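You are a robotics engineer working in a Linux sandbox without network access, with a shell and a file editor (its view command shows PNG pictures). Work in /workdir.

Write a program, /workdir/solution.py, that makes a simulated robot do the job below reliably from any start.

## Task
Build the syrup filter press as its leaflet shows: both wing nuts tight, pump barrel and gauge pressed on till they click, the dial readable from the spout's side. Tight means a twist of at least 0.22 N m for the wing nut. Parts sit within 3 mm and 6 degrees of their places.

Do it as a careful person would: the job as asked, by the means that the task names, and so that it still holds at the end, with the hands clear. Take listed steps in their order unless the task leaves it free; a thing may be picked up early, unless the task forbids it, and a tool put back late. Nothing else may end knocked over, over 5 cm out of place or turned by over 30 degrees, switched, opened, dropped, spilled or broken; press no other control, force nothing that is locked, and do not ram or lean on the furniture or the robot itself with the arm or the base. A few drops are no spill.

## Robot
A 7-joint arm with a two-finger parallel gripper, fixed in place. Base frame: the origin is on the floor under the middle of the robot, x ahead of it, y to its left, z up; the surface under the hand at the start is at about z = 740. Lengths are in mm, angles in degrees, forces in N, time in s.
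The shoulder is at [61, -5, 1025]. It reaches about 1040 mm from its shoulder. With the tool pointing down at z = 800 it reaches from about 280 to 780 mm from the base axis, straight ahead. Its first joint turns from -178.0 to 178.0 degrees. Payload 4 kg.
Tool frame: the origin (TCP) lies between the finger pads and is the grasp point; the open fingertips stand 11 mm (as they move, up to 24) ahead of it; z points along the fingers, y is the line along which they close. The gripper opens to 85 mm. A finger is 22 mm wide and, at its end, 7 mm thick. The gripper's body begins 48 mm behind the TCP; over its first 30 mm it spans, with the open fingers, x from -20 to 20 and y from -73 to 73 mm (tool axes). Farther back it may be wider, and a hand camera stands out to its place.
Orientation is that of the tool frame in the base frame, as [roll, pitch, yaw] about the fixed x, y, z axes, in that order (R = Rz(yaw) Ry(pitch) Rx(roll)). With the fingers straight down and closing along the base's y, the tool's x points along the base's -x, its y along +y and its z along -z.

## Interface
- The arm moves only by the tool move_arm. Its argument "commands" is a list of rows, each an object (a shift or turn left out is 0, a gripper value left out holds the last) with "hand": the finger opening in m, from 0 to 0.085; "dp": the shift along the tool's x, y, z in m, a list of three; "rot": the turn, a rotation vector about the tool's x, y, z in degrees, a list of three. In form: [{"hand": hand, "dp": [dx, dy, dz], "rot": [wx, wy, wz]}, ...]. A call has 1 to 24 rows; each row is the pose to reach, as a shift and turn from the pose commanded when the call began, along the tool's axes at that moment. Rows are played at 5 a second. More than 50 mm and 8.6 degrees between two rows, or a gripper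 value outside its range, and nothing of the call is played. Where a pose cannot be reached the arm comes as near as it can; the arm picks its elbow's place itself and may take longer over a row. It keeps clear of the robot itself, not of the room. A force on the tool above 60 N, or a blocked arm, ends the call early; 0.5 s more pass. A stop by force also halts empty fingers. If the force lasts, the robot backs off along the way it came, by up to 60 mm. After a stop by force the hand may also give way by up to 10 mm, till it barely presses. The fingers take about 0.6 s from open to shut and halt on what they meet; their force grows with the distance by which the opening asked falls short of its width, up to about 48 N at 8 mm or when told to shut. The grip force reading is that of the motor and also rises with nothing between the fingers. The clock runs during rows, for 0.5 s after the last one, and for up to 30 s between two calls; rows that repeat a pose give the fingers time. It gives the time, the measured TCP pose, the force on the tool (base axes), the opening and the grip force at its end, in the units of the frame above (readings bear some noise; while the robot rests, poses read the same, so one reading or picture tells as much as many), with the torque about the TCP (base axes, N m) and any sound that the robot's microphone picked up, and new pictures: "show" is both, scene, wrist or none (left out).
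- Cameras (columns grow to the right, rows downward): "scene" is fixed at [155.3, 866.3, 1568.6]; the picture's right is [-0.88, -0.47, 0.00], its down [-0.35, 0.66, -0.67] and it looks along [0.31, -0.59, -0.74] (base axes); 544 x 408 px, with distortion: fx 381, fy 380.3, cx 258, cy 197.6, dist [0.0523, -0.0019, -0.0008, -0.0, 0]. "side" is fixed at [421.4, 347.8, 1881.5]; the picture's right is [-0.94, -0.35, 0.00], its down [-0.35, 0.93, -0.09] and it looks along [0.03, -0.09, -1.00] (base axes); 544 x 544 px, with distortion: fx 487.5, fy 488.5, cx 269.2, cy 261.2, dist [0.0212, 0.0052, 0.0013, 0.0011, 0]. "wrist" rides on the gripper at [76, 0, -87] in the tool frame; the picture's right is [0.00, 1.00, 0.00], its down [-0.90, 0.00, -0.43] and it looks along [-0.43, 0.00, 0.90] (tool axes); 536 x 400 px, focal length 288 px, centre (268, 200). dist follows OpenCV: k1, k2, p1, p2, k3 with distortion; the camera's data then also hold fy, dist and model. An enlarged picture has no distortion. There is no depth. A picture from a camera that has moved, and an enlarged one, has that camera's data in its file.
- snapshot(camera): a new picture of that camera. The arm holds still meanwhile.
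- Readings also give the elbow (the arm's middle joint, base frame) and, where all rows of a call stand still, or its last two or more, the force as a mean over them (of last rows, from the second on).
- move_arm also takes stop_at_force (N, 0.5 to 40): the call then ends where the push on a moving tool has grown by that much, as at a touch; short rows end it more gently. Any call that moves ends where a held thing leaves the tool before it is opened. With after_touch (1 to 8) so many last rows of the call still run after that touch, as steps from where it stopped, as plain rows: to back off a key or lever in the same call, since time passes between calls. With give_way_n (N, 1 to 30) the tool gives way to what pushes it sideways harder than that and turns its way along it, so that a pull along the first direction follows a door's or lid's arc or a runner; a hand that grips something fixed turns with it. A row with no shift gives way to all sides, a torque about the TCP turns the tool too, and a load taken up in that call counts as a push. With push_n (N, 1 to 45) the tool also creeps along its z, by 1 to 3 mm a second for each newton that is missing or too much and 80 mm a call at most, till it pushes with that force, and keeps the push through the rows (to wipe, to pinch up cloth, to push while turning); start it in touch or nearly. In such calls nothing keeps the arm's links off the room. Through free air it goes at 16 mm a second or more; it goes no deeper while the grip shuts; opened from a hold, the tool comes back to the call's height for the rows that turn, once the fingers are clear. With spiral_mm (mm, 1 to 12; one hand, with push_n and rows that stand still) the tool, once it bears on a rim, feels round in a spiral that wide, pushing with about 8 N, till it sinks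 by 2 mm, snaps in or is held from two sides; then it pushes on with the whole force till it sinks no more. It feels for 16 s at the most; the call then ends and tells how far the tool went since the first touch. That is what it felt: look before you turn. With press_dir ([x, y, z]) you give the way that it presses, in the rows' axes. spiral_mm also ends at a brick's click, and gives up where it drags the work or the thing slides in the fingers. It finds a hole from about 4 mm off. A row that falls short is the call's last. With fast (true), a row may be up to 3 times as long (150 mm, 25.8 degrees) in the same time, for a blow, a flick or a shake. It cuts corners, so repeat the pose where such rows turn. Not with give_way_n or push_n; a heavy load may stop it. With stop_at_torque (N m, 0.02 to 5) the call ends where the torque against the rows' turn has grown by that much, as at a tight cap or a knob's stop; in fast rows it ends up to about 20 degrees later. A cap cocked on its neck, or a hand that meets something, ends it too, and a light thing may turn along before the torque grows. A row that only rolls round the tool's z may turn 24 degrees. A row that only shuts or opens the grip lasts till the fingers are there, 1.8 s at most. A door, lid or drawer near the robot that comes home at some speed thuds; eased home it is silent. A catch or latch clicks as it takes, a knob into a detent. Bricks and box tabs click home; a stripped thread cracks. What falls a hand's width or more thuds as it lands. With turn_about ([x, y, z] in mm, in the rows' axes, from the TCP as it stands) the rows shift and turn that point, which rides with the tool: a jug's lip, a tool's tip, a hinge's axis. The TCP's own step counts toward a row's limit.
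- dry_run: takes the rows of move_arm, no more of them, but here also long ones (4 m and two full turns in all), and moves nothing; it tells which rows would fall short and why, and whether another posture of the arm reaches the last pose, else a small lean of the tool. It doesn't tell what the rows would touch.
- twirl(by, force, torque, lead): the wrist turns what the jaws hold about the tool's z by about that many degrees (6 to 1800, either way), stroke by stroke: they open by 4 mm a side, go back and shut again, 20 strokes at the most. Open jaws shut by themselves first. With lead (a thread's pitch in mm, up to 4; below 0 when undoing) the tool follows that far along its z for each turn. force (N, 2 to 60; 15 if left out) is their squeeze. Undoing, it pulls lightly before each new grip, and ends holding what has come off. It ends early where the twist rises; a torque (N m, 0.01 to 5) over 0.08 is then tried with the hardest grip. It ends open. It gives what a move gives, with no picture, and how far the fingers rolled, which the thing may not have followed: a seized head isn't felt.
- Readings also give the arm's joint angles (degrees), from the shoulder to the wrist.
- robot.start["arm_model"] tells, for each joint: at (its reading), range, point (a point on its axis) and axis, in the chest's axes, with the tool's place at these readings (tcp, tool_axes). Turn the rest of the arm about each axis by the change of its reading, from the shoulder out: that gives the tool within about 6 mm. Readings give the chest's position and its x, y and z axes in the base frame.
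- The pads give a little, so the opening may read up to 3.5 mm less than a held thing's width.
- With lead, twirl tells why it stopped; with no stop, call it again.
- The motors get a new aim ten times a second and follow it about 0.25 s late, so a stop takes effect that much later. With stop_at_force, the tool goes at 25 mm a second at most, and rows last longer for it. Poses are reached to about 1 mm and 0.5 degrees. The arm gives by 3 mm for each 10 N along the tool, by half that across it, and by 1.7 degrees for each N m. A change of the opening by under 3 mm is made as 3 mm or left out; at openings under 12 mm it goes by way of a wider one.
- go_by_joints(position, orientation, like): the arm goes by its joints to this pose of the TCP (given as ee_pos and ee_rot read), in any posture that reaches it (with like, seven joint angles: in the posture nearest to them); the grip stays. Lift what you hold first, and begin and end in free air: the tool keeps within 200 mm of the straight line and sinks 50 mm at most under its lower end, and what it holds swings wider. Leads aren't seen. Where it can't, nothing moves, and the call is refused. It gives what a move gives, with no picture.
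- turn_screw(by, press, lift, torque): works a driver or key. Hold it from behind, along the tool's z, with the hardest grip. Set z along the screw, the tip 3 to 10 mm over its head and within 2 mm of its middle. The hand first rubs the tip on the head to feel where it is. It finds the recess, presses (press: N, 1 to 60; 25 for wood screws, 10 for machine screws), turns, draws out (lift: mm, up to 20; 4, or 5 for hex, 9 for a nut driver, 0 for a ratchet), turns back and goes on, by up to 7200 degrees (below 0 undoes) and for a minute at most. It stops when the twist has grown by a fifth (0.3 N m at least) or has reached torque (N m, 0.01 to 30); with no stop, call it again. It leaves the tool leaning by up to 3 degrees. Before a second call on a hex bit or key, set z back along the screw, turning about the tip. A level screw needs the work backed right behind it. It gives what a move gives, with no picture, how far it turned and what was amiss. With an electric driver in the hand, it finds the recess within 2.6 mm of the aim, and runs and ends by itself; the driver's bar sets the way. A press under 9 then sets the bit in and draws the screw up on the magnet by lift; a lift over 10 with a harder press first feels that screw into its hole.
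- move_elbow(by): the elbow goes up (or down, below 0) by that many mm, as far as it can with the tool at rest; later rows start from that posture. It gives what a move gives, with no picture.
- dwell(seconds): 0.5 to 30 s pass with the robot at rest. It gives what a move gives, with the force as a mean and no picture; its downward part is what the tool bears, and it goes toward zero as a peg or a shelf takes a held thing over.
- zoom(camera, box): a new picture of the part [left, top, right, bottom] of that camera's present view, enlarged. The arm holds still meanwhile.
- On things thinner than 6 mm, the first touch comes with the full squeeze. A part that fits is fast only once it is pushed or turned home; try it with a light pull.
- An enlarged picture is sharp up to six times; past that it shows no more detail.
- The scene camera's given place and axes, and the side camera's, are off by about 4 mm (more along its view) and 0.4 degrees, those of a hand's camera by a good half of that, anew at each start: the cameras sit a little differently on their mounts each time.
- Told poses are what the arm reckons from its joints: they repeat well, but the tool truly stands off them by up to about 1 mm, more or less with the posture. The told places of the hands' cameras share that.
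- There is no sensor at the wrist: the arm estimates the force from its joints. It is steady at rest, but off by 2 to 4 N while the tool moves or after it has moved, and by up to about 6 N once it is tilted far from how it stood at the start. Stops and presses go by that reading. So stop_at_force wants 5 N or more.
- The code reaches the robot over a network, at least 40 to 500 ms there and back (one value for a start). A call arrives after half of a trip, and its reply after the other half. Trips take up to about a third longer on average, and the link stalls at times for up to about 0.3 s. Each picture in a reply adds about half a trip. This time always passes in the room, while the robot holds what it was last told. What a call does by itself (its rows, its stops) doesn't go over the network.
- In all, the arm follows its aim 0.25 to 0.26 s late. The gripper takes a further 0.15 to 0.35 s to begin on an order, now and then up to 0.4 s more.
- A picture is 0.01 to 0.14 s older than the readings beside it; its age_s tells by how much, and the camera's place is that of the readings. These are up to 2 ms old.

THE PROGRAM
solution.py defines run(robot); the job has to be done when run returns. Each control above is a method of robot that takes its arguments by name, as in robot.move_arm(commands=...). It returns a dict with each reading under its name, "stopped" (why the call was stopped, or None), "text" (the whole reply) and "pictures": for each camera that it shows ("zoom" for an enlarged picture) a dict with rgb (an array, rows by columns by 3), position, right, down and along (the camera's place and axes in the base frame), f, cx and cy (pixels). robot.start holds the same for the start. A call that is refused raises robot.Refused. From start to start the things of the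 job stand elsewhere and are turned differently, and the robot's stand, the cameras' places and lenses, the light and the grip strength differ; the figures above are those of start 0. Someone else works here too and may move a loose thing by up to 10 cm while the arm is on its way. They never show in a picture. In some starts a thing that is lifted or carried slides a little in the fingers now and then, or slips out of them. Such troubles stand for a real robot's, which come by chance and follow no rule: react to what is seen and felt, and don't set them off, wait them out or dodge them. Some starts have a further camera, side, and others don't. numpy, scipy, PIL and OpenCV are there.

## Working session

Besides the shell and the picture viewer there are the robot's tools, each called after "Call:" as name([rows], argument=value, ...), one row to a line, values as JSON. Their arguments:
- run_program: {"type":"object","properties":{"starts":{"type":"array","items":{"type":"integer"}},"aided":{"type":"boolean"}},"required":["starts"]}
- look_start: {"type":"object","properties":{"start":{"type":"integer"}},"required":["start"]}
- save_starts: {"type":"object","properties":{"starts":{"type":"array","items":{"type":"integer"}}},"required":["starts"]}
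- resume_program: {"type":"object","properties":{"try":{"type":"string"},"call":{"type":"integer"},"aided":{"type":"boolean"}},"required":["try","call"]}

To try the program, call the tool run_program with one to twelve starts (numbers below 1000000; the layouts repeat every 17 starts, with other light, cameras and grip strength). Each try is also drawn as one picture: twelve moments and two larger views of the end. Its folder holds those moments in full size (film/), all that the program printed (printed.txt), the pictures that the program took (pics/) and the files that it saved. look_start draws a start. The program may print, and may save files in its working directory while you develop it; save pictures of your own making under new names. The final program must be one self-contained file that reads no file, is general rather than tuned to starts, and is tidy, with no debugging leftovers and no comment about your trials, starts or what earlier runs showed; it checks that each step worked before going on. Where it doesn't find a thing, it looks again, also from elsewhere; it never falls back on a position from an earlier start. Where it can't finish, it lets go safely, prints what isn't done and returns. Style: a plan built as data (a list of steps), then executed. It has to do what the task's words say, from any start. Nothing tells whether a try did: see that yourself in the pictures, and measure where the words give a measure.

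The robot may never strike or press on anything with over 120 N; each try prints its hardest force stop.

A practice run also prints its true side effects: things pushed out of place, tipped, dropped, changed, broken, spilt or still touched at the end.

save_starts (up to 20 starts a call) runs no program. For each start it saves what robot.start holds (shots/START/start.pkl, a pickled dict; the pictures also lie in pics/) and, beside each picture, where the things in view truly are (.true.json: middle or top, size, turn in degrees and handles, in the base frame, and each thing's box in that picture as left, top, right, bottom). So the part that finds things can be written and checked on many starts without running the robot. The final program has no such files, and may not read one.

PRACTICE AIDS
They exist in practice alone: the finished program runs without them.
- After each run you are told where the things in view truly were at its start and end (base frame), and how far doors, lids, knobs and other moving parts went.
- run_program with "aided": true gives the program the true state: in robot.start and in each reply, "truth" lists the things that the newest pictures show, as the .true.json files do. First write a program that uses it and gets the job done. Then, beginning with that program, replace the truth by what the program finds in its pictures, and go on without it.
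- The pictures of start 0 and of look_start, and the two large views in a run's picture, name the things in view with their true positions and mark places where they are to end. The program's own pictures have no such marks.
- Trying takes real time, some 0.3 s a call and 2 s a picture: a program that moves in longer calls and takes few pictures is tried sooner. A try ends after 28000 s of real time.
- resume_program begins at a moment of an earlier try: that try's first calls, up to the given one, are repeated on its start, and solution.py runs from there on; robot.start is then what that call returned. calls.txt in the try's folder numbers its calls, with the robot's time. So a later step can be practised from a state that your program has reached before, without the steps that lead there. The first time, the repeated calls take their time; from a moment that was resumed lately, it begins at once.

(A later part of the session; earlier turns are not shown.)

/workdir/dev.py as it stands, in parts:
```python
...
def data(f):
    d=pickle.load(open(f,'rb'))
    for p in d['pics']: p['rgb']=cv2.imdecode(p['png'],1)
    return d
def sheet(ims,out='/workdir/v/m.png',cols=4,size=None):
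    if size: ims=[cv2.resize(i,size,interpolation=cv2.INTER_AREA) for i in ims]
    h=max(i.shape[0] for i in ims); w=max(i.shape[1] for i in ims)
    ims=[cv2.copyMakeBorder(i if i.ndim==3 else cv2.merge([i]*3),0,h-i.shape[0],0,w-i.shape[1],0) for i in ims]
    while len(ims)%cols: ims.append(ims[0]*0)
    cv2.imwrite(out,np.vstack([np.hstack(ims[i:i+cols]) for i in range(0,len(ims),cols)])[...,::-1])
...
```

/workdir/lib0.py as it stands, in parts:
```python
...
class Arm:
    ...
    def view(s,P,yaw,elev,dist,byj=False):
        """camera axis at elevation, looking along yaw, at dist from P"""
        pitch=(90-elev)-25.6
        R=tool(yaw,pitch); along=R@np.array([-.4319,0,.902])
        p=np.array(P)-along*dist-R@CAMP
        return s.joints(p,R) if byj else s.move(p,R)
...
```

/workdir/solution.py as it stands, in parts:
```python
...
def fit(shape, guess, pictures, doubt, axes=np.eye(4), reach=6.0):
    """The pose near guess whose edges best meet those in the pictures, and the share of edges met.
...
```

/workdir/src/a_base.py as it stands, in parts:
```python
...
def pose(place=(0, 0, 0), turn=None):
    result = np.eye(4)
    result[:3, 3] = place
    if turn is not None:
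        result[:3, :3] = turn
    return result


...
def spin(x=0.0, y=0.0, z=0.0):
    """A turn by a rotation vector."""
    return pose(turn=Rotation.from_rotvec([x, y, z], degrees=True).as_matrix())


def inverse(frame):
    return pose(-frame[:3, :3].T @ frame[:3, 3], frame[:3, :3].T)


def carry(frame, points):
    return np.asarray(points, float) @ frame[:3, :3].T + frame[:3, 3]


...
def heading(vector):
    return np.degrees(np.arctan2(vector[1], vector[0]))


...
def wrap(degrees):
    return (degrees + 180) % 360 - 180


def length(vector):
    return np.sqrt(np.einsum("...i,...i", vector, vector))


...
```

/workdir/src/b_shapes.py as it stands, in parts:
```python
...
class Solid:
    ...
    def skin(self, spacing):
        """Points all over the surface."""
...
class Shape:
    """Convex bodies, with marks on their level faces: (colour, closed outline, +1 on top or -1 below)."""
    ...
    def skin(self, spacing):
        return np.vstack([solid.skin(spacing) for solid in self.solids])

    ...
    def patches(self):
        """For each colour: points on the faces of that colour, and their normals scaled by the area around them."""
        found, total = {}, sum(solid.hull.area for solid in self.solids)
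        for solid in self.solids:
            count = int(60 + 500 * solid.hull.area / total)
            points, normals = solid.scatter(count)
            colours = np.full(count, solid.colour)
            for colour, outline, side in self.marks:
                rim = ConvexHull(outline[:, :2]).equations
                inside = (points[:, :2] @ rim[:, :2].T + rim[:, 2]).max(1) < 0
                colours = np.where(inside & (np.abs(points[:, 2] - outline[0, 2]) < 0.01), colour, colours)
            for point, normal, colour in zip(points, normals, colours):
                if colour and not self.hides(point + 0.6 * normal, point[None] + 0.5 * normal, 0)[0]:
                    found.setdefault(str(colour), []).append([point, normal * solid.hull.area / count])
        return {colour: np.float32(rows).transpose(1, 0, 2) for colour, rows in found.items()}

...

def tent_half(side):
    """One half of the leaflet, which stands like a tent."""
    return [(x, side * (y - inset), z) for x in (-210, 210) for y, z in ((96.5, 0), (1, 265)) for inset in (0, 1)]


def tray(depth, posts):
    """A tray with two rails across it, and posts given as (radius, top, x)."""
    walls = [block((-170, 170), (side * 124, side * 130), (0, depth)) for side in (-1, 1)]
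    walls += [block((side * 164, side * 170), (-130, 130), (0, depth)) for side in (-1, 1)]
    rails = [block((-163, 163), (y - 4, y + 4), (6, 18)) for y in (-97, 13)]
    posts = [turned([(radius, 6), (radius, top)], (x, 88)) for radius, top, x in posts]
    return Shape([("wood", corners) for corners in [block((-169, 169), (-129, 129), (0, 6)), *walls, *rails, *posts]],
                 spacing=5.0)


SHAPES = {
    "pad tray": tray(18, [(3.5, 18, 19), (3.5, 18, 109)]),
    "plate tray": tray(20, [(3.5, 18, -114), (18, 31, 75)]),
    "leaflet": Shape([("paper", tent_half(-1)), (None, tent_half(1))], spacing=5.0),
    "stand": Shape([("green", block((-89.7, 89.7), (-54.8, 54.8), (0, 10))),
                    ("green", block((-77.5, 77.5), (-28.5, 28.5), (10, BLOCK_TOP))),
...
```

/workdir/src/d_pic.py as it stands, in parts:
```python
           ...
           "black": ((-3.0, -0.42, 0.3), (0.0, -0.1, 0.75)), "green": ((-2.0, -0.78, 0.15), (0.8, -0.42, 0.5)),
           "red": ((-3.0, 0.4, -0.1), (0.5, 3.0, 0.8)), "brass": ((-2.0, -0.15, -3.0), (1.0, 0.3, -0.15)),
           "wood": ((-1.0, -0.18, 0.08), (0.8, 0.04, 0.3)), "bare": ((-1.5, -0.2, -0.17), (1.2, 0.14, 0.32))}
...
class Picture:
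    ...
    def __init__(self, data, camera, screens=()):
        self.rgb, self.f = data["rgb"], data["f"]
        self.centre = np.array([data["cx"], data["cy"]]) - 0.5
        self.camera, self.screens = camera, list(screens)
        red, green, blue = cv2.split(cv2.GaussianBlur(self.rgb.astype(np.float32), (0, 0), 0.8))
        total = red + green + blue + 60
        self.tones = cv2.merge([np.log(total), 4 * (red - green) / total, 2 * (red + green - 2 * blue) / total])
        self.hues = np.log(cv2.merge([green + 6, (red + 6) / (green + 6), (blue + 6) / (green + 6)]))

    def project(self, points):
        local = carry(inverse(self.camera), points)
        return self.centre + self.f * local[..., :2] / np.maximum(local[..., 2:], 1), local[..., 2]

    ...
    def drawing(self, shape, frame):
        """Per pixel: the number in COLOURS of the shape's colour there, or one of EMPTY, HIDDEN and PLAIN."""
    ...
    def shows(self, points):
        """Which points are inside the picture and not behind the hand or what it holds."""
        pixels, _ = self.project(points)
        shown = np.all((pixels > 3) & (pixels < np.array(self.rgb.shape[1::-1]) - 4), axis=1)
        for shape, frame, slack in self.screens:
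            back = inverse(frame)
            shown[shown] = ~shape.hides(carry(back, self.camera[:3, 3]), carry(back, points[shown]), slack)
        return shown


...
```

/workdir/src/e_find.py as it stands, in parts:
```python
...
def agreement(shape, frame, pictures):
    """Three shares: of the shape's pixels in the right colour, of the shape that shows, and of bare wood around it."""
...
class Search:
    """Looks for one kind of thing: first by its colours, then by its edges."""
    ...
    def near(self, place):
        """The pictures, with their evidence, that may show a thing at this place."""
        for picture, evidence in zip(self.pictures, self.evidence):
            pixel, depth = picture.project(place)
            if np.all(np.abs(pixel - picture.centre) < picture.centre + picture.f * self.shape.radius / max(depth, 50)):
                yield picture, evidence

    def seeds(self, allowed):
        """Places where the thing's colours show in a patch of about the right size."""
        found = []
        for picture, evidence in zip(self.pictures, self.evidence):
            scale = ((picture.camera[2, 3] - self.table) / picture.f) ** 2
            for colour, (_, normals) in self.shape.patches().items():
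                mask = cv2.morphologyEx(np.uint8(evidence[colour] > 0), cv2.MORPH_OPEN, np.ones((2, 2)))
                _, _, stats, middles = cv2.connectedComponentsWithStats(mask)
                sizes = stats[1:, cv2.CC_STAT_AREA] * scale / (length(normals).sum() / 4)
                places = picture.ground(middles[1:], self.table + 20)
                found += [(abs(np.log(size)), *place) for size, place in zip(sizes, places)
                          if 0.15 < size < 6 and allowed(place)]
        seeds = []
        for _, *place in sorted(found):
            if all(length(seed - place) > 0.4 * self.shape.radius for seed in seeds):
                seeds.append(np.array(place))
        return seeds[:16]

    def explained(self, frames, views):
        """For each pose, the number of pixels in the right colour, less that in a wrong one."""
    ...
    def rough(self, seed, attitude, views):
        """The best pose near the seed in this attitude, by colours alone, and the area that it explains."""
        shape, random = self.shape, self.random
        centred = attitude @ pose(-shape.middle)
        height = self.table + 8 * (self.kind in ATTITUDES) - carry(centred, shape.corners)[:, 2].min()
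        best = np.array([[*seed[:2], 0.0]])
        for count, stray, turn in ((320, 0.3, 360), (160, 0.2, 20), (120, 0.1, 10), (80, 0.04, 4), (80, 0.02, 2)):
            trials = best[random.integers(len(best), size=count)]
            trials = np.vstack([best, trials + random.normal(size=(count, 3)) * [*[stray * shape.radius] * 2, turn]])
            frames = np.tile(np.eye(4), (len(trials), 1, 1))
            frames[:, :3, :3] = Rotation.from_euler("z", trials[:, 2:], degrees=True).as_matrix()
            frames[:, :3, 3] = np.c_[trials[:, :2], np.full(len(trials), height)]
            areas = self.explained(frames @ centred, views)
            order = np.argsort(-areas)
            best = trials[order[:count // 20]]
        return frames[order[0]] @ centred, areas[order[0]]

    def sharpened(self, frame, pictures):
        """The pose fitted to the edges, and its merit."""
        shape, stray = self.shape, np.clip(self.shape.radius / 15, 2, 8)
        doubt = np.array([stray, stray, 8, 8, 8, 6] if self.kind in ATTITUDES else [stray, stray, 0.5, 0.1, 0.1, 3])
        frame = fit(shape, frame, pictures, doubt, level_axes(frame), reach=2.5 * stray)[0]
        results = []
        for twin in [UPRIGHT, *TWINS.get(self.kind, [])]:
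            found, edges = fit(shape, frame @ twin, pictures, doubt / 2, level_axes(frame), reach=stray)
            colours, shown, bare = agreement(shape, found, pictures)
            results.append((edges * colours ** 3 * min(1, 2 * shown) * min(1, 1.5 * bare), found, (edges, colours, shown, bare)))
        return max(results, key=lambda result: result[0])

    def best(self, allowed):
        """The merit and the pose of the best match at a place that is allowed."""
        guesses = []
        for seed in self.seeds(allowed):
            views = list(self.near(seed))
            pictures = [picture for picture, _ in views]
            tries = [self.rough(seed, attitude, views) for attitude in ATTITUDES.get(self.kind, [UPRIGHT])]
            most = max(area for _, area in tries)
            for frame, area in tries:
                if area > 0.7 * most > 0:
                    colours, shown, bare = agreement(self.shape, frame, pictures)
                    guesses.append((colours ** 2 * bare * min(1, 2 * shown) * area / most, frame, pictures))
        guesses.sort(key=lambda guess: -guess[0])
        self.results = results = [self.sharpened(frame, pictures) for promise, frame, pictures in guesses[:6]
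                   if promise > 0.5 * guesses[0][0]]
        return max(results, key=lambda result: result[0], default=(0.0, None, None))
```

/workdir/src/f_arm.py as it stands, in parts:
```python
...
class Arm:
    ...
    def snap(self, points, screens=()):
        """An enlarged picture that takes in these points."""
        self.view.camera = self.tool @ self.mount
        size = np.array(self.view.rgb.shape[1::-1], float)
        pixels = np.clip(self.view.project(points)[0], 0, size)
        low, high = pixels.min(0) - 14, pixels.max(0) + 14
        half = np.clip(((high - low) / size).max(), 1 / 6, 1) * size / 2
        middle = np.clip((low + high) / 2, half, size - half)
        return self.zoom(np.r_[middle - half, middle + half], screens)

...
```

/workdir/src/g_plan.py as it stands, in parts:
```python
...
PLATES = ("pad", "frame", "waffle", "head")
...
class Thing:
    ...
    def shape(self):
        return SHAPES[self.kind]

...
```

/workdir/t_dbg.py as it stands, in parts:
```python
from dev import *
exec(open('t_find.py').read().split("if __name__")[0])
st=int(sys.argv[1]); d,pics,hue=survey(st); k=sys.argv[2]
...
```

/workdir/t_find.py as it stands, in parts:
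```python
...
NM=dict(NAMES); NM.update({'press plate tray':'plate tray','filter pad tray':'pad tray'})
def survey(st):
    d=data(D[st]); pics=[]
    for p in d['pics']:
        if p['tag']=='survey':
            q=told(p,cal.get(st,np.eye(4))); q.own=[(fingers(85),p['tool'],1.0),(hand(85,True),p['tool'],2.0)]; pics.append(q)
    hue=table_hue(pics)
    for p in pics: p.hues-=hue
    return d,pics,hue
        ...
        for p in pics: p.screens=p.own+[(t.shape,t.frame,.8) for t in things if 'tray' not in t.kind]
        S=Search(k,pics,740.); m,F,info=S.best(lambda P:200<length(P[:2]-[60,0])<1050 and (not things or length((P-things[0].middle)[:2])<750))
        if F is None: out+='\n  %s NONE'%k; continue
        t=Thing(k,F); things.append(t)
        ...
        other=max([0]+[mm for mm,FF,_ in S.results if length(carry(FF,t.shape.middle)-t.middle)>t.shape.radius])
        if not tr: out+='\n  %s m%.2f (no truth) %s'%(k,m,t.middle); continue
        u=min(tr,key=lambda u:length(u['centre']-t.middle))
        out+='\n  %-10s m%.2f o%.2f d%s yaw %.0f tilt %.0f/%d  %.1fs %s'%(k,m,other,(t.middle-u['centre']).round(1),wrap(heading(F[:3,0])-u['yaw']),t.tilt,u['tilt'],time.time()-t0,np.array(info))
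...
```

```bash
cd /workdir && python3 - <<'EOF'
s=open('src/e_find.py').read()
s=s.replace('''            pixel, depth = picture.project(place)
            if np.all(np.abs(pixel - picture.centre) < picture.centre + picture.f * self.shape.radius / max(depth, 50)):''','''            pixel, depth = picture.project(place)
            if np.all(np.abs(pixel - picture.size / 2) < picture.size / 2 + picture.f * self.shape.radius / max(depth, 50)):''')
open('src/e_find.py','w').write(s)
s=open('src/d_pic.py').read()
s=s.replace('''        self.centre = np.array([data["cx"], data["cy"]]) - 0.5
''','''        self.centre, self.size = np.array([data["cx"], data["cy"]]) - 0.5, np.array(self.rgb.shape[1::-1])
''').replace("np.array(self.rgb.shape[1::-1]) - 4","self.size - 4")
open('src/d_pic.py','w').write(s)
s=open('src/f_arm.py').read()
s=s.replace("        size = np.array(self.view.rgb.shape[1::-1], float)\n","        size = self.view.size\n")
open('src/f_arm.py','w').write(s)
s=open('t_find.py').read()
s=s.replace("        out+='\\n  %-10s","        e=t.middle-u['centre']; ye=wrap(heading(F[:3,0])-u['yaw']); ye=ye if k in('stand','head','pad tray','plate tray','leaflet','barrel') and u['tilt']+(k!='barrel')*90>60 else 0 if k in('gauge','plunger','barrel') else wrap(2*ye)/2\n        bad=length(e[:2])>8 or abs(e[2])>10 or abs(ye)>6 or abs(t.tilt-u['tilt'])>10 or m<.3 or (other>.8*m and k not in('pad','frame','nut'))\n        if bad or len(sys.argv)==2: out+='\\n  %-10s")
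open('t_find.py','w').write(s)
EOF
export OMP_NUM_THREADS=1; python3 t_find.py 0 1 3 5 6 7 > v/a.txt & python3 t_find.py 8 9 10 11 13 14 15 > v/b.txt; wait; cat v/a.txt v/b.txt
```

```text
0 [ 5.08  0.26 -0.46]
  leaflet m0.35 (no truth) [792.51 203.47 872.52]
  nut        m0.34 o0.00 d[ 2.1 -2.3  5.8] yaw 175 tilt 56/0  0.3s [0.55 0.85 1.   1.  ]
  pad tray m0.34 (no truth) [431.42 -62.61 748.24] 
 total 54
1 [ 4.94  0.29 -0.56]
  leaflet    m0.16 o0.04 d[54.7 22.7 -0.1] yaw 1 tilt 0/0  1.3s [0.32 0.95 0.83 0.38]
  pad tray   m0.30 o0.09 d[   0.2 -570.9    0.6] yaw -0 tilt 0/0  7.3s [0.39 0.92 0.61 1.  ] 
 total 50
3 [ 4.93  0.22 -0.45]
  pad        m0.86 o0.74 d[-0.1  0.2  4.4] yaw 0 tilt 11/0  1.8s [0.86 1.   1.   1.  ]
  head       m0.75 o0.00 d[  0.5  -1.7 -11.9] yaw -180 tilt 179/0  6.4s [0.8  0.98 1.   0.97]
  pad tray   m0.36 o0.21 d[ 405.2 -422.1   -0.4] yaw -1 tilt 0/0  6.0s [0.43 0.94 0.65 1.  ] 
 total 42
5 [ 4.92  0.24 -0.48]
  leaflet    m0.19 o0.00 d[16.5  7.5 -0.6] yaw 3 tilt 0/0  0.7s [0.3  0.96 0.54 0.48]
  plunger    m0.48 o0.26 d[-2.5 -3.7 10.1] yaw -87 tilt 1/0  1.0s [0.53 0.96 1.   1.  ]
  pad tray   m0.40 o0.35 d[ 2.6 -1.7 -0.4] yaw 0 tilt 0/0  7.4s [0.44 0.97 0.66 1.  ]
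  plate tray m0.35 o0.32 d[ 0.5 -3.7  4.6] yaw -0 tilt 0/0  8.1s [0.4  0.96 0.72 1.  ] 
 total 47
6 [ 4.95  0.25 -0.5 ]
  leaflet    m0.15 o0.03 d[24.9  7.4 -0.5] yaw 2 tilt 0/0  2.0s [0.28 0.93 0.89 0.44]
  head       m0.69 o0.00 d[  3.3  -0.4 -13.3] yaw 0 tilt 179/0  5.7s [0.84 0.94 1.   0.99]
  barrel     m0.32 o0.26 d[238.8 190.2 -21.8] yaw -66 tilt 92/0  1.8s [0.69 0.83 0.4  0.91]
  pad tray m0.39 (no truth) [ 477.32 -218.45  748.26] 
 total 59
7 [ 4.68  0.26 -0.47]
  pad        m0.73 o0.00 d[-1.5 -1.2  2. ] yaw 180 tilt 14/0  0.7s [0.76 0.99 1.   1.  ]
  leaflet    m0.29 o0.00 d[-12.7  10.5  -0.2] yaw -1 tilt 0/0  0.7s [0.37 0.93 0.73 0.65]
  pad tray   m0.36 o0.12 d[ 391.2 -436.    -0.3] yaw 6 tilt 0/0  4.9s [0.4  0.97 0.69 1.  ] 
 total 39
8 [ 4.92  0.29 -0.5 ]
  nut        m0.25 o0.00 d[ 0.  -1.9  6.3] yaw 9 tilt 59/0  0.6s [0.54 0.77 1.   1.  ]
  pad tray   m0.37 o0.03 d[ 394.9 -409.1   -1. ] yaw 0 tilt 0/0  4.2s [0.4  0.97 0.71 0.99] 
 total 38
9 [ 4.86  0.25 -0.49]
  leaflet    m0.20 o0.00 d[-147.    96.6   -0.5] yaw 147 tilt 0/0  1.1s [0.28 0.9  0.64 0.65]
  plunger    m0.05 o0.03 d[ 17.3 128.7 -32.8] yaw -176 tilt 82/0  1.3s [0.29 0.59 1.   0.59]
  gauge      m0.31 o0.21 d[-533.3  539.6    4. ] yaw 9 tilt 83/0  1.4s [0.36 0.95 1.   0.98]
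  nut        m0.08 o0.00 d[ 291.8 -782.1  -14.2] yaw 70 tilt 5/90  2.7s [0.21 0.73 1.   0.75]
  pad tray   m0.36 o0.16 d[ 400.  -413.2   -0.5] yaw 2 tilt 0/0  7.6s [0.43 0.95 0.69 1.  ] 
 total 47
10 [ 5.2   0.24 -0.48]
  leaflet    m0.10 o0.02 d[-66.6 107.6  -0.5] yaw 172 tilt 0/0  1.6s [0.2  0.84 0.85 0.58]
  nut NONE
  pad tray   m0.35 o0.11 d[  -2.7 -571.    -0.4] yaw -0 tilt 0/0  7.6s [0.4  0.96 0.69 0.99] 
 total 48
11 [ 5.09  0.27 -0.5 ]
  pad        m0.71 o0.64 d[0.2 0.1 0.3] yaw -0 tilt 10/0  1.8s [0.72 1.   1.   0.96]
  leaflet    m0.12 o0.03 d[55.8 -8.4 -0.6] yaw 0 tilt 0/0  1.3s [0.3  0.9  0.86 0.37]
  frame      m0.41 o0.37 d[282.6 330.5 -12.8] yaw -97 tilt 15/0  3.1s [0.41 1.   1.   0.67]
  barrel     m0.43 o0.32 d[156.8 449.1  -5. ] yaw -141 tilt 94/90  1.9s [0.51 0.94 0.58 0.8 ]
  plate tray m0.24 (no truth) [382.13 -72.85 755.69] 
 total 43
13 [ 5.07  0.25 -0.49]
  waffle     m0.26 o0.00 d[-51.7  -3.4   6.7] yaw -180 tilt 7/7  3.4s [0.47 0.84 1.   0.62]
  nut        m0.33 o0.00 d[0.7 1.2 8.1] yaw 169 tilt 50/0  0.4s [0.52 0.86 1.   0.94]
  pad tray m0.32 (no truth) [ 471.95 -109.37  748.66] 
 total 55
14 [ 5.06  0.3  -0.53]
  pad        m0.78 o0.54 d[ 2.9  3.7 11.5] yaw 0 tilt 4/0  2.2s [0.78 1.   1.   1.  ]
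  pad        m0.57 o0.54 d[ 3.1  5.7 12.8] yaw -0 tilt 5/0  2.2s [0.58 1.   1.   0.93]
  leaflet    m0.12 o0.02 d[ 17.3 -10.5  -0.5] yaw 8 tilt 0/0  1.3s [0.16 0.95 0.71 0.6 ]
  head       m0.60 o0.00 d[  4.1   1.7 -13.6] yaw 180 tilt 178/0  4.8s [0.7  0.95 1.   0.95]
  gauge      m0.36 o0.29 d[ 32.3 509.    1.1] yaw 137 tilt 88/0  1.3s [0.37 0.99 1.   0.98]
  nut        m0.20 o0.00 d[ 4.7  1.7 -8.5] yaw 180 tilt 178/0  0.7s [0.52 0.72 1.   1.  ]
  nut NONE
  pad tray   m0.32 o0.07 d[   4.  -574.1   -0.5] yaw -0 tilt 0/0  6.9s [0.39 0.94 0.69 1.  ]
  plate tray m0.29 o0.04 d[4.  2.3 6.3] yaw -0 tilt 0/0  7.3s [0.36 0.94 0.72 1.  ] 
 total 44
15 [ 4.79  0.26 -0.48]
  leaflet    m0.34 o0.03 d[ 5.8 -6.3 -0.6] yaw -0 tilt 0/0  1.3s [0.43 0.92 0.66 0.82]
  plunger    m0.18 o0.12 d[-36.3  17.6 -40.7] yaw 110 tilt 96/0  1.6s [0.27 0.89 1.   0.66]
  gauge      m0.60 o0.31 d[ 0.4 -2.8  4.6] yaw 47 tilt 11/0  2.0s [0.6 1.  1.  1. ]
  pad tray   m0.41 o0.40 d[ 0.9 -2.6  0.2] yaw 0 tilt 0/0  6.2s [0.47 0.96 0.64 1.  ] 
 total 49
```

```bash
cd /workdir && cat > t_dbg2.py <<'EOF'
from dev import *
exec(open('t_find.py').read().split("if __name__")[0])
k='leaflet'; ims=[]
for st in map(int,sys.argv[1:]):
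    d,pics,hue=survey(st)
    for p in pics: p.screens=p.own
    S=Search(k,pics,740.)
    u=[u for u in d['truth'] if NM[u['name']]==k][0]; c=np.array(u['centre']); T=pose(c)@spin(z=u['yaw'])@pose(-S.shape.middle)
    for seed in S.seeds(lambda P:length((P-c)[:2])<400):
        views=list(S.near(seed)); F,a=S.rough(seed,UPRIGHT,views); P=[p for p,_ in views]
        print(st,seed,len(views),'%.0f true %.0f %.0f'%(a,*S.explained(np.array([T,T@ABOUT]),views)),carry(inverse(T),carry(F,S.shape.middle))[:2],'%.0f'%wrap(heading(F[:3,0])-u['yaw']),np.array(agreement(S.shape,T,P)),np.array(S.sharpened(T,P)[2]))
    for p,e in zip(pics,S.evidence):
        if p.shows(carry(T,S.shape.skin(20))).mean()>.1:
            q=p.drawing(S.shape,T); im=p.rgb.copy(); im[e['paper']>0,1:]//=2; im[cv2.Canny(q,1,2)>0]=(0,0,255); ims.append(im)
sheet(ims,cols=4,size=(402,300))
EOF
python3 t_dbg2.py 1 9 10 14
```

```text
1 [750.58 235.83 760.  ] 6 124932 true 86012 12398 [-5.61 39.98] -0 [0.89 0.93 0.62] [0.29 0.89 0.93 0.62]
1 [718.34  51.33 760.  ] 8 126406 true 86012 12398 [-17.79  52.22] 5 [0.89 0.93 0.62] [0.29 0.89 0.93 0.62]
1 [380.35 333.39 760.  ] 8 29698 true 80476 11825 [ -58.3 -104.7] -168 [0.89 0.88 0.67] [0.32 0.89 0.87 0.67]
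9 [555.14 611.74 760.  ] 6 115988 true 103886 18137 [0.18 7.94] 8 [0.92 0.67 0.83] [0.48 0.93 0.67 0.84]
9 [654.54 453.63 760.  ] 4 109016 true 102750 18137 [3.9  5.06] 10 [0.92 0.67 0.84] [0.52 0.92 0.68 0.84]
9 [207.47 467.43 760.  ] 7 20532 true 103886 18137 [-93.16 -96.02] 166 [0.92 0.67 0.83] [0.48 0.93 0.67 0.84]
10 [765.23 231.71 760.  ] 6 116302 true 67428 5418 [-12.09  29.47] 6 [0.85 0.93 0.62] [0.32 0.85 0.93 0.63]
10 [722.83  54.43 760.  ] 8 107180 true 67428 5418 [-6.52 29.58] -2 [0.85 0.93 0.62] [0.32 0.85 0.93 0.63]
10 [429.1  333.12 760.  ] 9 30671 true 67428 5418 [-157.58  -10.47] 53 [0.85 0.93 0.62] [0.32 0.85 0.93 0.63]
14 [816.9  223.44 760.  ] 6 116721 true 102715 18573 [ 0.33 27.45] 7 [0.9  0.74 0.7 ] [0.33 0.92 0.71 0.71]
14 [790.61  49.96 760.  ] 4 119056 true 102027 18573 [10.86 19.39] 11 [0.9  0.74 0.68] [0.32 0.93 0.72 0.69]
14 [483.1  424.38 760.  ] 8 42020 true 102715 18573 [-126.32 -112.75] 64 [0.9  0.74 0.7 ] [0.33 0.92 0.71 0.71]
```

View /workdir/v/m.png

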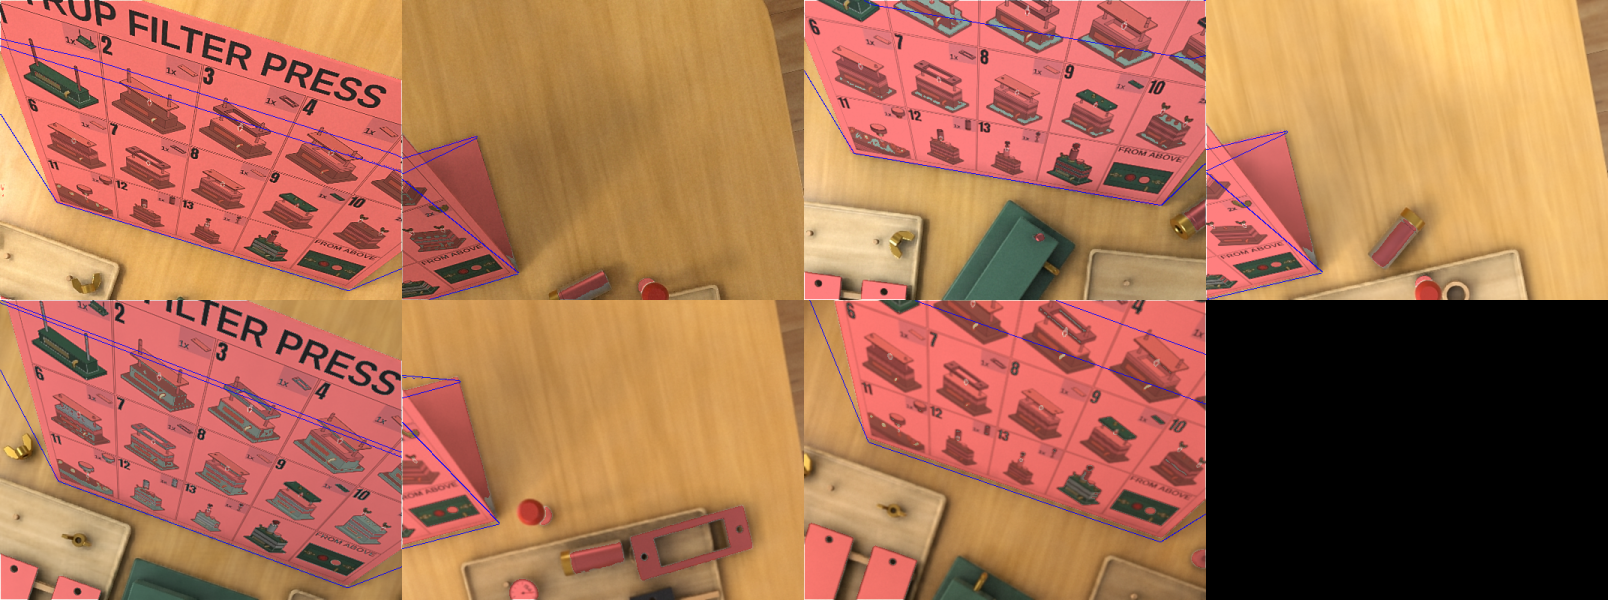

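```bash
cd /workdir && python3 - <<'EOF'
s=open('src/b_shapes.py').read()
a=s.index('def tent_half'); b=s.index('def tray(')
s=s[:a]+'''def tent_half(foot):
    """One half of the leaflet, which stands like a tent."""
    return [(x, y + layer, z) for x in (-210, 210) for y, z in ((foot, 0), (38, 265)) for layer in (-0.5, 0.5)]


'''+s[b:]
s=s.replace('tent_half(-1)','tent_half(-96)').replace('tent_half(1)','tent_half(96)')
open('src/b_shapes.py','w').write(s)
EOF
python3 t_dbg2.py 1 9 10 14
```

```text
1 [750.58 235.83 760.  ] 6 143591 true 122624 47024 [-15.35  15.32] 0 [0.93 0.9  0.67] [0.36 0.93 0.9  0.67]
1 [718.34  51.33 760.  ] 8 147522 true 122624 47024 [ 0.03 25.37] 9 [0.93 0.9  0.67] [0.36 0.93 0.9  0.67]
1 [380.35 333.39 760.  ] 8 28650 true 117522 42158 [-205.66  -62.92] -170 [0.93 0.86 0.72] [0.44 0.93 0.86 0.72]
9 [555.14 611.74 760.  ] 6 114957 true 110725 396 [ 5.15 -1.57] 0 [0.94 0.54 0.84] [0.58 0.93 0.54 0.85]
9 [654.54 453.63 760.  ] 4 106243 true 107899 396 [12.26  1.06] 6 [0.93 0.54 0.84] [0.64 0.93 0.54 0.84]
9 [207.47 467.43 760.  ] 7 40179 true 110725 396 [-98.8  -61.55] 168 [0.94 0.54 0.84] [0.58 0.93 0.54 0.85]
10 [765.23 231.71 760.  ] 6 119362 true 103098 32260 [-11.69  15.44] 7 [0.9  0.85 0.72] [0.45 0.9  0.85 0.73]
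10 [722.83  54.43 760.  ] 8 123713 true 103098 32260 [-10.45  22.3 ] 3 [0.9  0.85 0.72] [0.45 0.9  0.85 0.73]
10 [429.1  333.12 760.  ] 9 34021 true 103098 32260 [-142.39  -68.89] -166 [0.9  0.85 0.72] [0.45 0.9  0.85 0.73]
14 [816.9  223.44 760.  ] 6 126188 true 110389 8115 [4.89 5.17] 1 [0.94 0.62 0.81] [0.47 0.96 0.6  0.81]
14 [790.61  49.96 760.  ] 4 117439 true 109607 8115 [-9.35 33.75] 9 [0.94 0.62 0.8 ] [0.48 0.95 0.6  0.8 ]
14 [483.1  424.38 760.  ] 8 47031 true 110389 8115 [-80. -66.] 20 [0.94 0.62 0.81] [0.47 0.96 0.6  0.81]
```

```bash
cd /workdir && cat > t_dbg3.py <<'EOF'
from dev import *
exec(open('t_find.py').read().split("if __name__")[0])
k='leaflet'
for st in (1,10,14,0+6,11):
    d,pics,hue=survey(st)
    for p in pics: p.screens=p.own
    u=[u for u in d['truth'] if NM[u['name']]==k][0]; c=np.array(u['centre']); T=pose([c[0],c[1],740])@spin(z=u['yaw'])
    P=[p for p in pics if p.shows(carry(T,SHAPES[k].skin(20))).mean()>.05]; o=[]
    for top in (40,55,65,75,85,95):
        sh=Shape([(col,[(x,y+l,z) for x in(-210,210) for y,z in((foot,0),(top,265)) for l in(-.5,.5)]) for col,foot in(('paper',-96),(None,96))],spacing=5.)
        F,q=fit(sh,T,P,[3,3,1,.2,.2,1]); o.append('%d: %.2f %.2f'%(top,q,agreement(sh,F,P)[2]))
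    print(st,o)
EOF
python3 t_dbg3.py
```

```text
1 ['40: 0.41 0.58', '55: 0.60 0.83', '65: 0.33 0.82', '75: 0.29 0.77', '85: 0.30 0.71', '95: 0.32 0.66']
10 ['40: 0.41 0.64', '55: 0.64 0.83', '65: 0.44 0.82', '75: 0.33 0.72', '85: 0.38 0.70', '95: 0.37 0.69']
14 ['40: 0.55 0.80', '55: 0.62 0.80', '65: 0.50 0.77', '75: 0.42 0.74', '85: 0.42 0.72', '95: 0.40 0.72']
6 ['40: 0.42 0.90', '55: 0.46 0.91', '65: 0.50 0.91', '75: 0.48 0.89', '85: 0.46 0.86', '95: 0.44 0.84']
11 ['40: 0.45 0.72', '55: 0.63 0.98', '65: 0.37 0.94', '75: 0.39 0.91', '85: 0.42 0.88', '95: 0.45 0.87']
```

```bash
cd /workdir && python3 - <<'EOF'
s=open('src/b_shapes.py').read()
s=s.replace('(38, 265)','(56, 265)').replace('count = int(60 + 500 * solid.hull.area / total)','count = int(60 + (400 + self.radius ** 2 / 25) * solid.hull.area / total)')
open('src/b_shapes.py','w').write(s)
s=open('src/d_pic.py').read()
s=s.replace('(1.0, 0.3, -0.15))','(1.0, 0.3, -0.12))')
open('src/d_pic.py','w').write(s)
s=open('src/e_find.py').read()
s=s.replace("((320, 0.3, 360), (160, 0.2, 20), (120, 0.1, 10), (80, 0.04, 4), (80, 0.02, 2))","((400, 0.35, 360), (160, 0.2, 20), (120, 0.1, 10), (80, 0.05, 5), (80, 0.03, 3), (60, 0.015, 1.5))")
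s=s.replace('''        return max(results, key=lambda result: result[0])

''','''        return max(results, key=lambda result: result[2][self.kind in ("stand", "head")])

''')
s=s.replace("if 0.15 < size < 6","if 0.08 < size < 6")
s=s.replace("if area > 0.7 * most > 0:","if area > 0.7 * most > 0 and allowed(carry(frame, self.shape.middle)):")
open('src/e_find.py','w').write(s)
s=open('t_find.py').read()
s=s.replace("S=Search(k,pics,740.); m,F,info=S.best(lambda P:200<length(P[:2]-[60,0])<1050 and (not things or length((P-things[0].middle)[:2])<750))","""C,R=(np.median([t.middle for t in things if (t.kind=='pad' if k=='pad tray' else t.kind in PLATES[1:])],0),220) if 'tray' in k else (things[0].middle,750) if things else (np.zeros(3),2000)
        S=Search(k,pics,740.); m,F,info=S.best(lambda P:200<length(P[:2]-[60,0])<1050 and length((P-C)[:2])<R)""")
s=s.replace("out+='\\n  %s m%.2f (no truth) %s'%(k,m,t.middle); continue","continue").replace("or m<.3 or","or m<.25 or")
open('t_find.py','w').write(s)
EOF
export OMP_NUM_THREADS=1; python3 t_find.py 0 1 3 5 6 7 > v/a.txt & python3 t_find.py 8 9 10 11 13 14 15 > v/b.txt; wait; cat v/a.txt v/b.txt | grep -v total
```

```text
0 [ 5.08  0.26 -0.46]
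  nut        m0.36 o0.00 d[ 2.4 -1.9  4.2] yaw 175 tilt 55/0  0.4s [0.55 0.87 1.   1.  ]
  pad tray NONE 
1 [ 4.94  0.29 -0.56]
  pad tray   m0.06 o0.00 d[94.  35.1  0.1] yaw -146 tilt 0/0  2.8s [0.15 0.73 0.8  0.93] 
3 [ 4.93  0.22 -0.45]
  pad        m0.86 o0.74 d[-0.1  0.2  4.4] yaw -180 tilt 11/0  2.2s [0.86 1.   1.   1.  ]
  pad tray   m0.21 o0.00 d[-42.6  44.2  -0.7] yaw 0 tilt 0/0  1.7s [0.25 0.94 0.7  0.96] 
5 [ 4.92  0.24 -0.48]
  plunger    m0.48 o0.00 d[-2.6 -3.7 10.8] yaw -75 tilt 1/0  1.3s [0.54 0.96 1.   1.  ] 
6 [ 4.95  0.25 -0.5 ]
  leaflet    m0.35 o0.00 d[ 9.3  2.2 -0.8] yaw 0 tilt 0/0  2.6s [0.43 0.93 0.78 0.85]
  barrel     m0.21 o0.20 d[252.2 192.2 -24. ] yaw 115 tilt 92/0  1.3s [0.55 0.73 0.57 0.93] 
7 [ 4.68  0.26 -0.47]
  pad        m0.73 o0.00 d[-1.5 -1.2  2. ] yaw 0 tilt 14/0  1.0s [0.76 0.99 1.   1.  ]
  gauge      m0.63 o0.35 d[-3.1 -2.8  5.4] yaw -166 tilt 11/0  0.9s [0.63 1.   1.   1.  ]
  nut        m0.41 o0.04 d[-2.6 -4.7  7. ] yaw -43 tilt 54/92  1.3s [0.46 0.96 1.   0.96]
  pad tray   m0.20 o0.00 d[-44.8  40.6  -0.4] yaw -0 tilt 0/0  2.1s [0.26 0.91 0.61 1.  ] 
8 [ 4.92  0.29 -0.5 ]
  pad tray   m0.22 o0.00 d[-43.9  43.4  -0.2] yaw 0 tilt 0/0  2.3s [0.26 0.95 0.61 1.  ] 
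9 [ 4.86  0.25 -0.49]
  plunger    m0.22 o0.12 d[ -2.8 169.9 -36.4] yaw 10 tilt 90/0  1.3s [0.27 0.97 0.66 0.62]
  pad tray   m0.14 o0.00 d[-102.3   99.1   -0. ] yaw 0 tilt 0/0  1.9s [0.21 0.88 0.74 1.  ] 
10 [ 5.2   0.24 -0.48]
  plunger    m0.23 o0.12 d[30.3 11.2 -4.6] yaw -88 tilt 103/0  2.2s [0.39 0.83 1.   0.89] 
11 [ 5.09  0.27 -0.5 ]
  pad        m0.71 o0.65 d[0.2 0.2 0.1] yaw 180 tilt 11/0  2.4s [0.72 1.   1.   0.96]
  pad        m0.63 o0.00 d[ 0.3 -1.4  3.2] yaw -0 tilt 14/0  2.2s [0.63 1.   1.   1.  ]
  head       m0.33 o0.25 d[ 2.7 -6.4 23.6] yaw 6 tilt 25/0  4.3s [0.51 0.91 0.44 0.9 ]
  frame      m0.53 o0.30 d[160.6 280.9  44.8] yaw -111 tilt 30/8  2.1s [0.53 1.   0.71 0.9 ]
  gauge      m0.05 o0.04 d[420.8 229.4   3. ] yaw -179 tilt 179/0  1.0s [0.05 0.98 0.64 1.  ]
  pad tray   m0.05 o0.00 d[66.  26.2  0.1] yaw -142 tilt 0/0  3.6s [0.12 0.74 0.72 0.99] 
13 [ 5.07  0.25 -0.49]
  waffle     m0.38 o0.00 d[ 5.2 -2.7 11.4] yaw 0 tilt 44/7  4.3s [0.57 1.   1.   0.46]
  barrel     m0.40 o0.36 d[ 5.2 -1.   6.4] yaw -0 tilt 90/90  1.8s [0.61 0.87 1.   1.  ]
  gauge      m0.40 o0.23 d[183.  559.9   4. ] yaw -124 tilt 55/0  1.2s [0.49 0.94 0.61 0.77] 
14 [ 5.06  0.3  -0.53]
  pad        m0.58 o0.51 d[ 3.3  5.7 14.8] yaw 179 tilt 17/0  2.7s [0.58 1.   1.   0.93]
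  pad        m0.80 o0.51 d[ 3.2  3.5 14.4] yaw 0 tilt 10/0  2.1s [0.8 1.  1.  1. ]
  leaflet    m0.25 o0.00 d[15.2  9.9 -0.4] yaw 2 tilt 0/0  2.1s [0.4  0.95 0.52 0.48]
  frame      m0.49 o0.49 d[297.7   3.6  -8.3] yaw 180 tilt 16/0  3.3s [0.49 1.   0.61 0.76]
  barrel     m0.69 o0.64 d[247.1 154.    3.6] yaw 6 tilt 102/90  1.7s [0.77 1.   0.45 1.  ]
  gauge      m0.24 o0.20 d[ 28.5 502.    1.1] yaw 4 tilt 178/0  1.4s [0.35 0.89 1.   0.99]
  nut        m0.15 o0.03 d[  16.5 -434.2    1.5] yaw -112 tilt 57/0  1.2s [0.36 0.75 1.   0.74]
  pad tray NONE
  plate tray m0.20 o0.00 d[4.  2.3 6.4] yaw -0 tilt 0/0  5.7s [0.35 0.83 0.81 1.  ] 
15 [ 4.79  0.26 -0.48]
  plunger    m0.20 o0.06 d[-39.   18.5 -26.8] yaw 107 tilt 91/0  1.5s [0.28 0.9  1.   0.66]
  gauge      m0.35 o0.19 d[-252.4  355.8    1.2] yaw 12 tilt 94/0  1.0s [0.4  0.96 1.   1.  ]
  nut        m0.13 o0.06 d[ 1.8 -7.6 10.3] yaw 10 tilt 173/90  1.4s [0.44 0.78 0.31 1.  ]
  pad tray   m0.10 o0.00 d[-106.8  104.3   -0.3] yaw 0 tilt 0/0  1.8s [0.19 0.8  0.74 1.  ] 
```

```bash
cd /workdir && export OMP_NUM_THREADS=1; (python3 t_find.py 14 >/dev/null; cp v/m.png v/m14.png; python3 t_find.py 15 > /dev/null; cp v/m.png v/m15.png); python3 - <<'EOF'
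import cv2,numpy as np
a=cv2.imread('/workdir/v/m14.png'); b=cv2.imread('/workdir/v/m15.png'); cv2.imwrite('/workdir/v/m.png',a)
EOF
```

```text
(no output)
```

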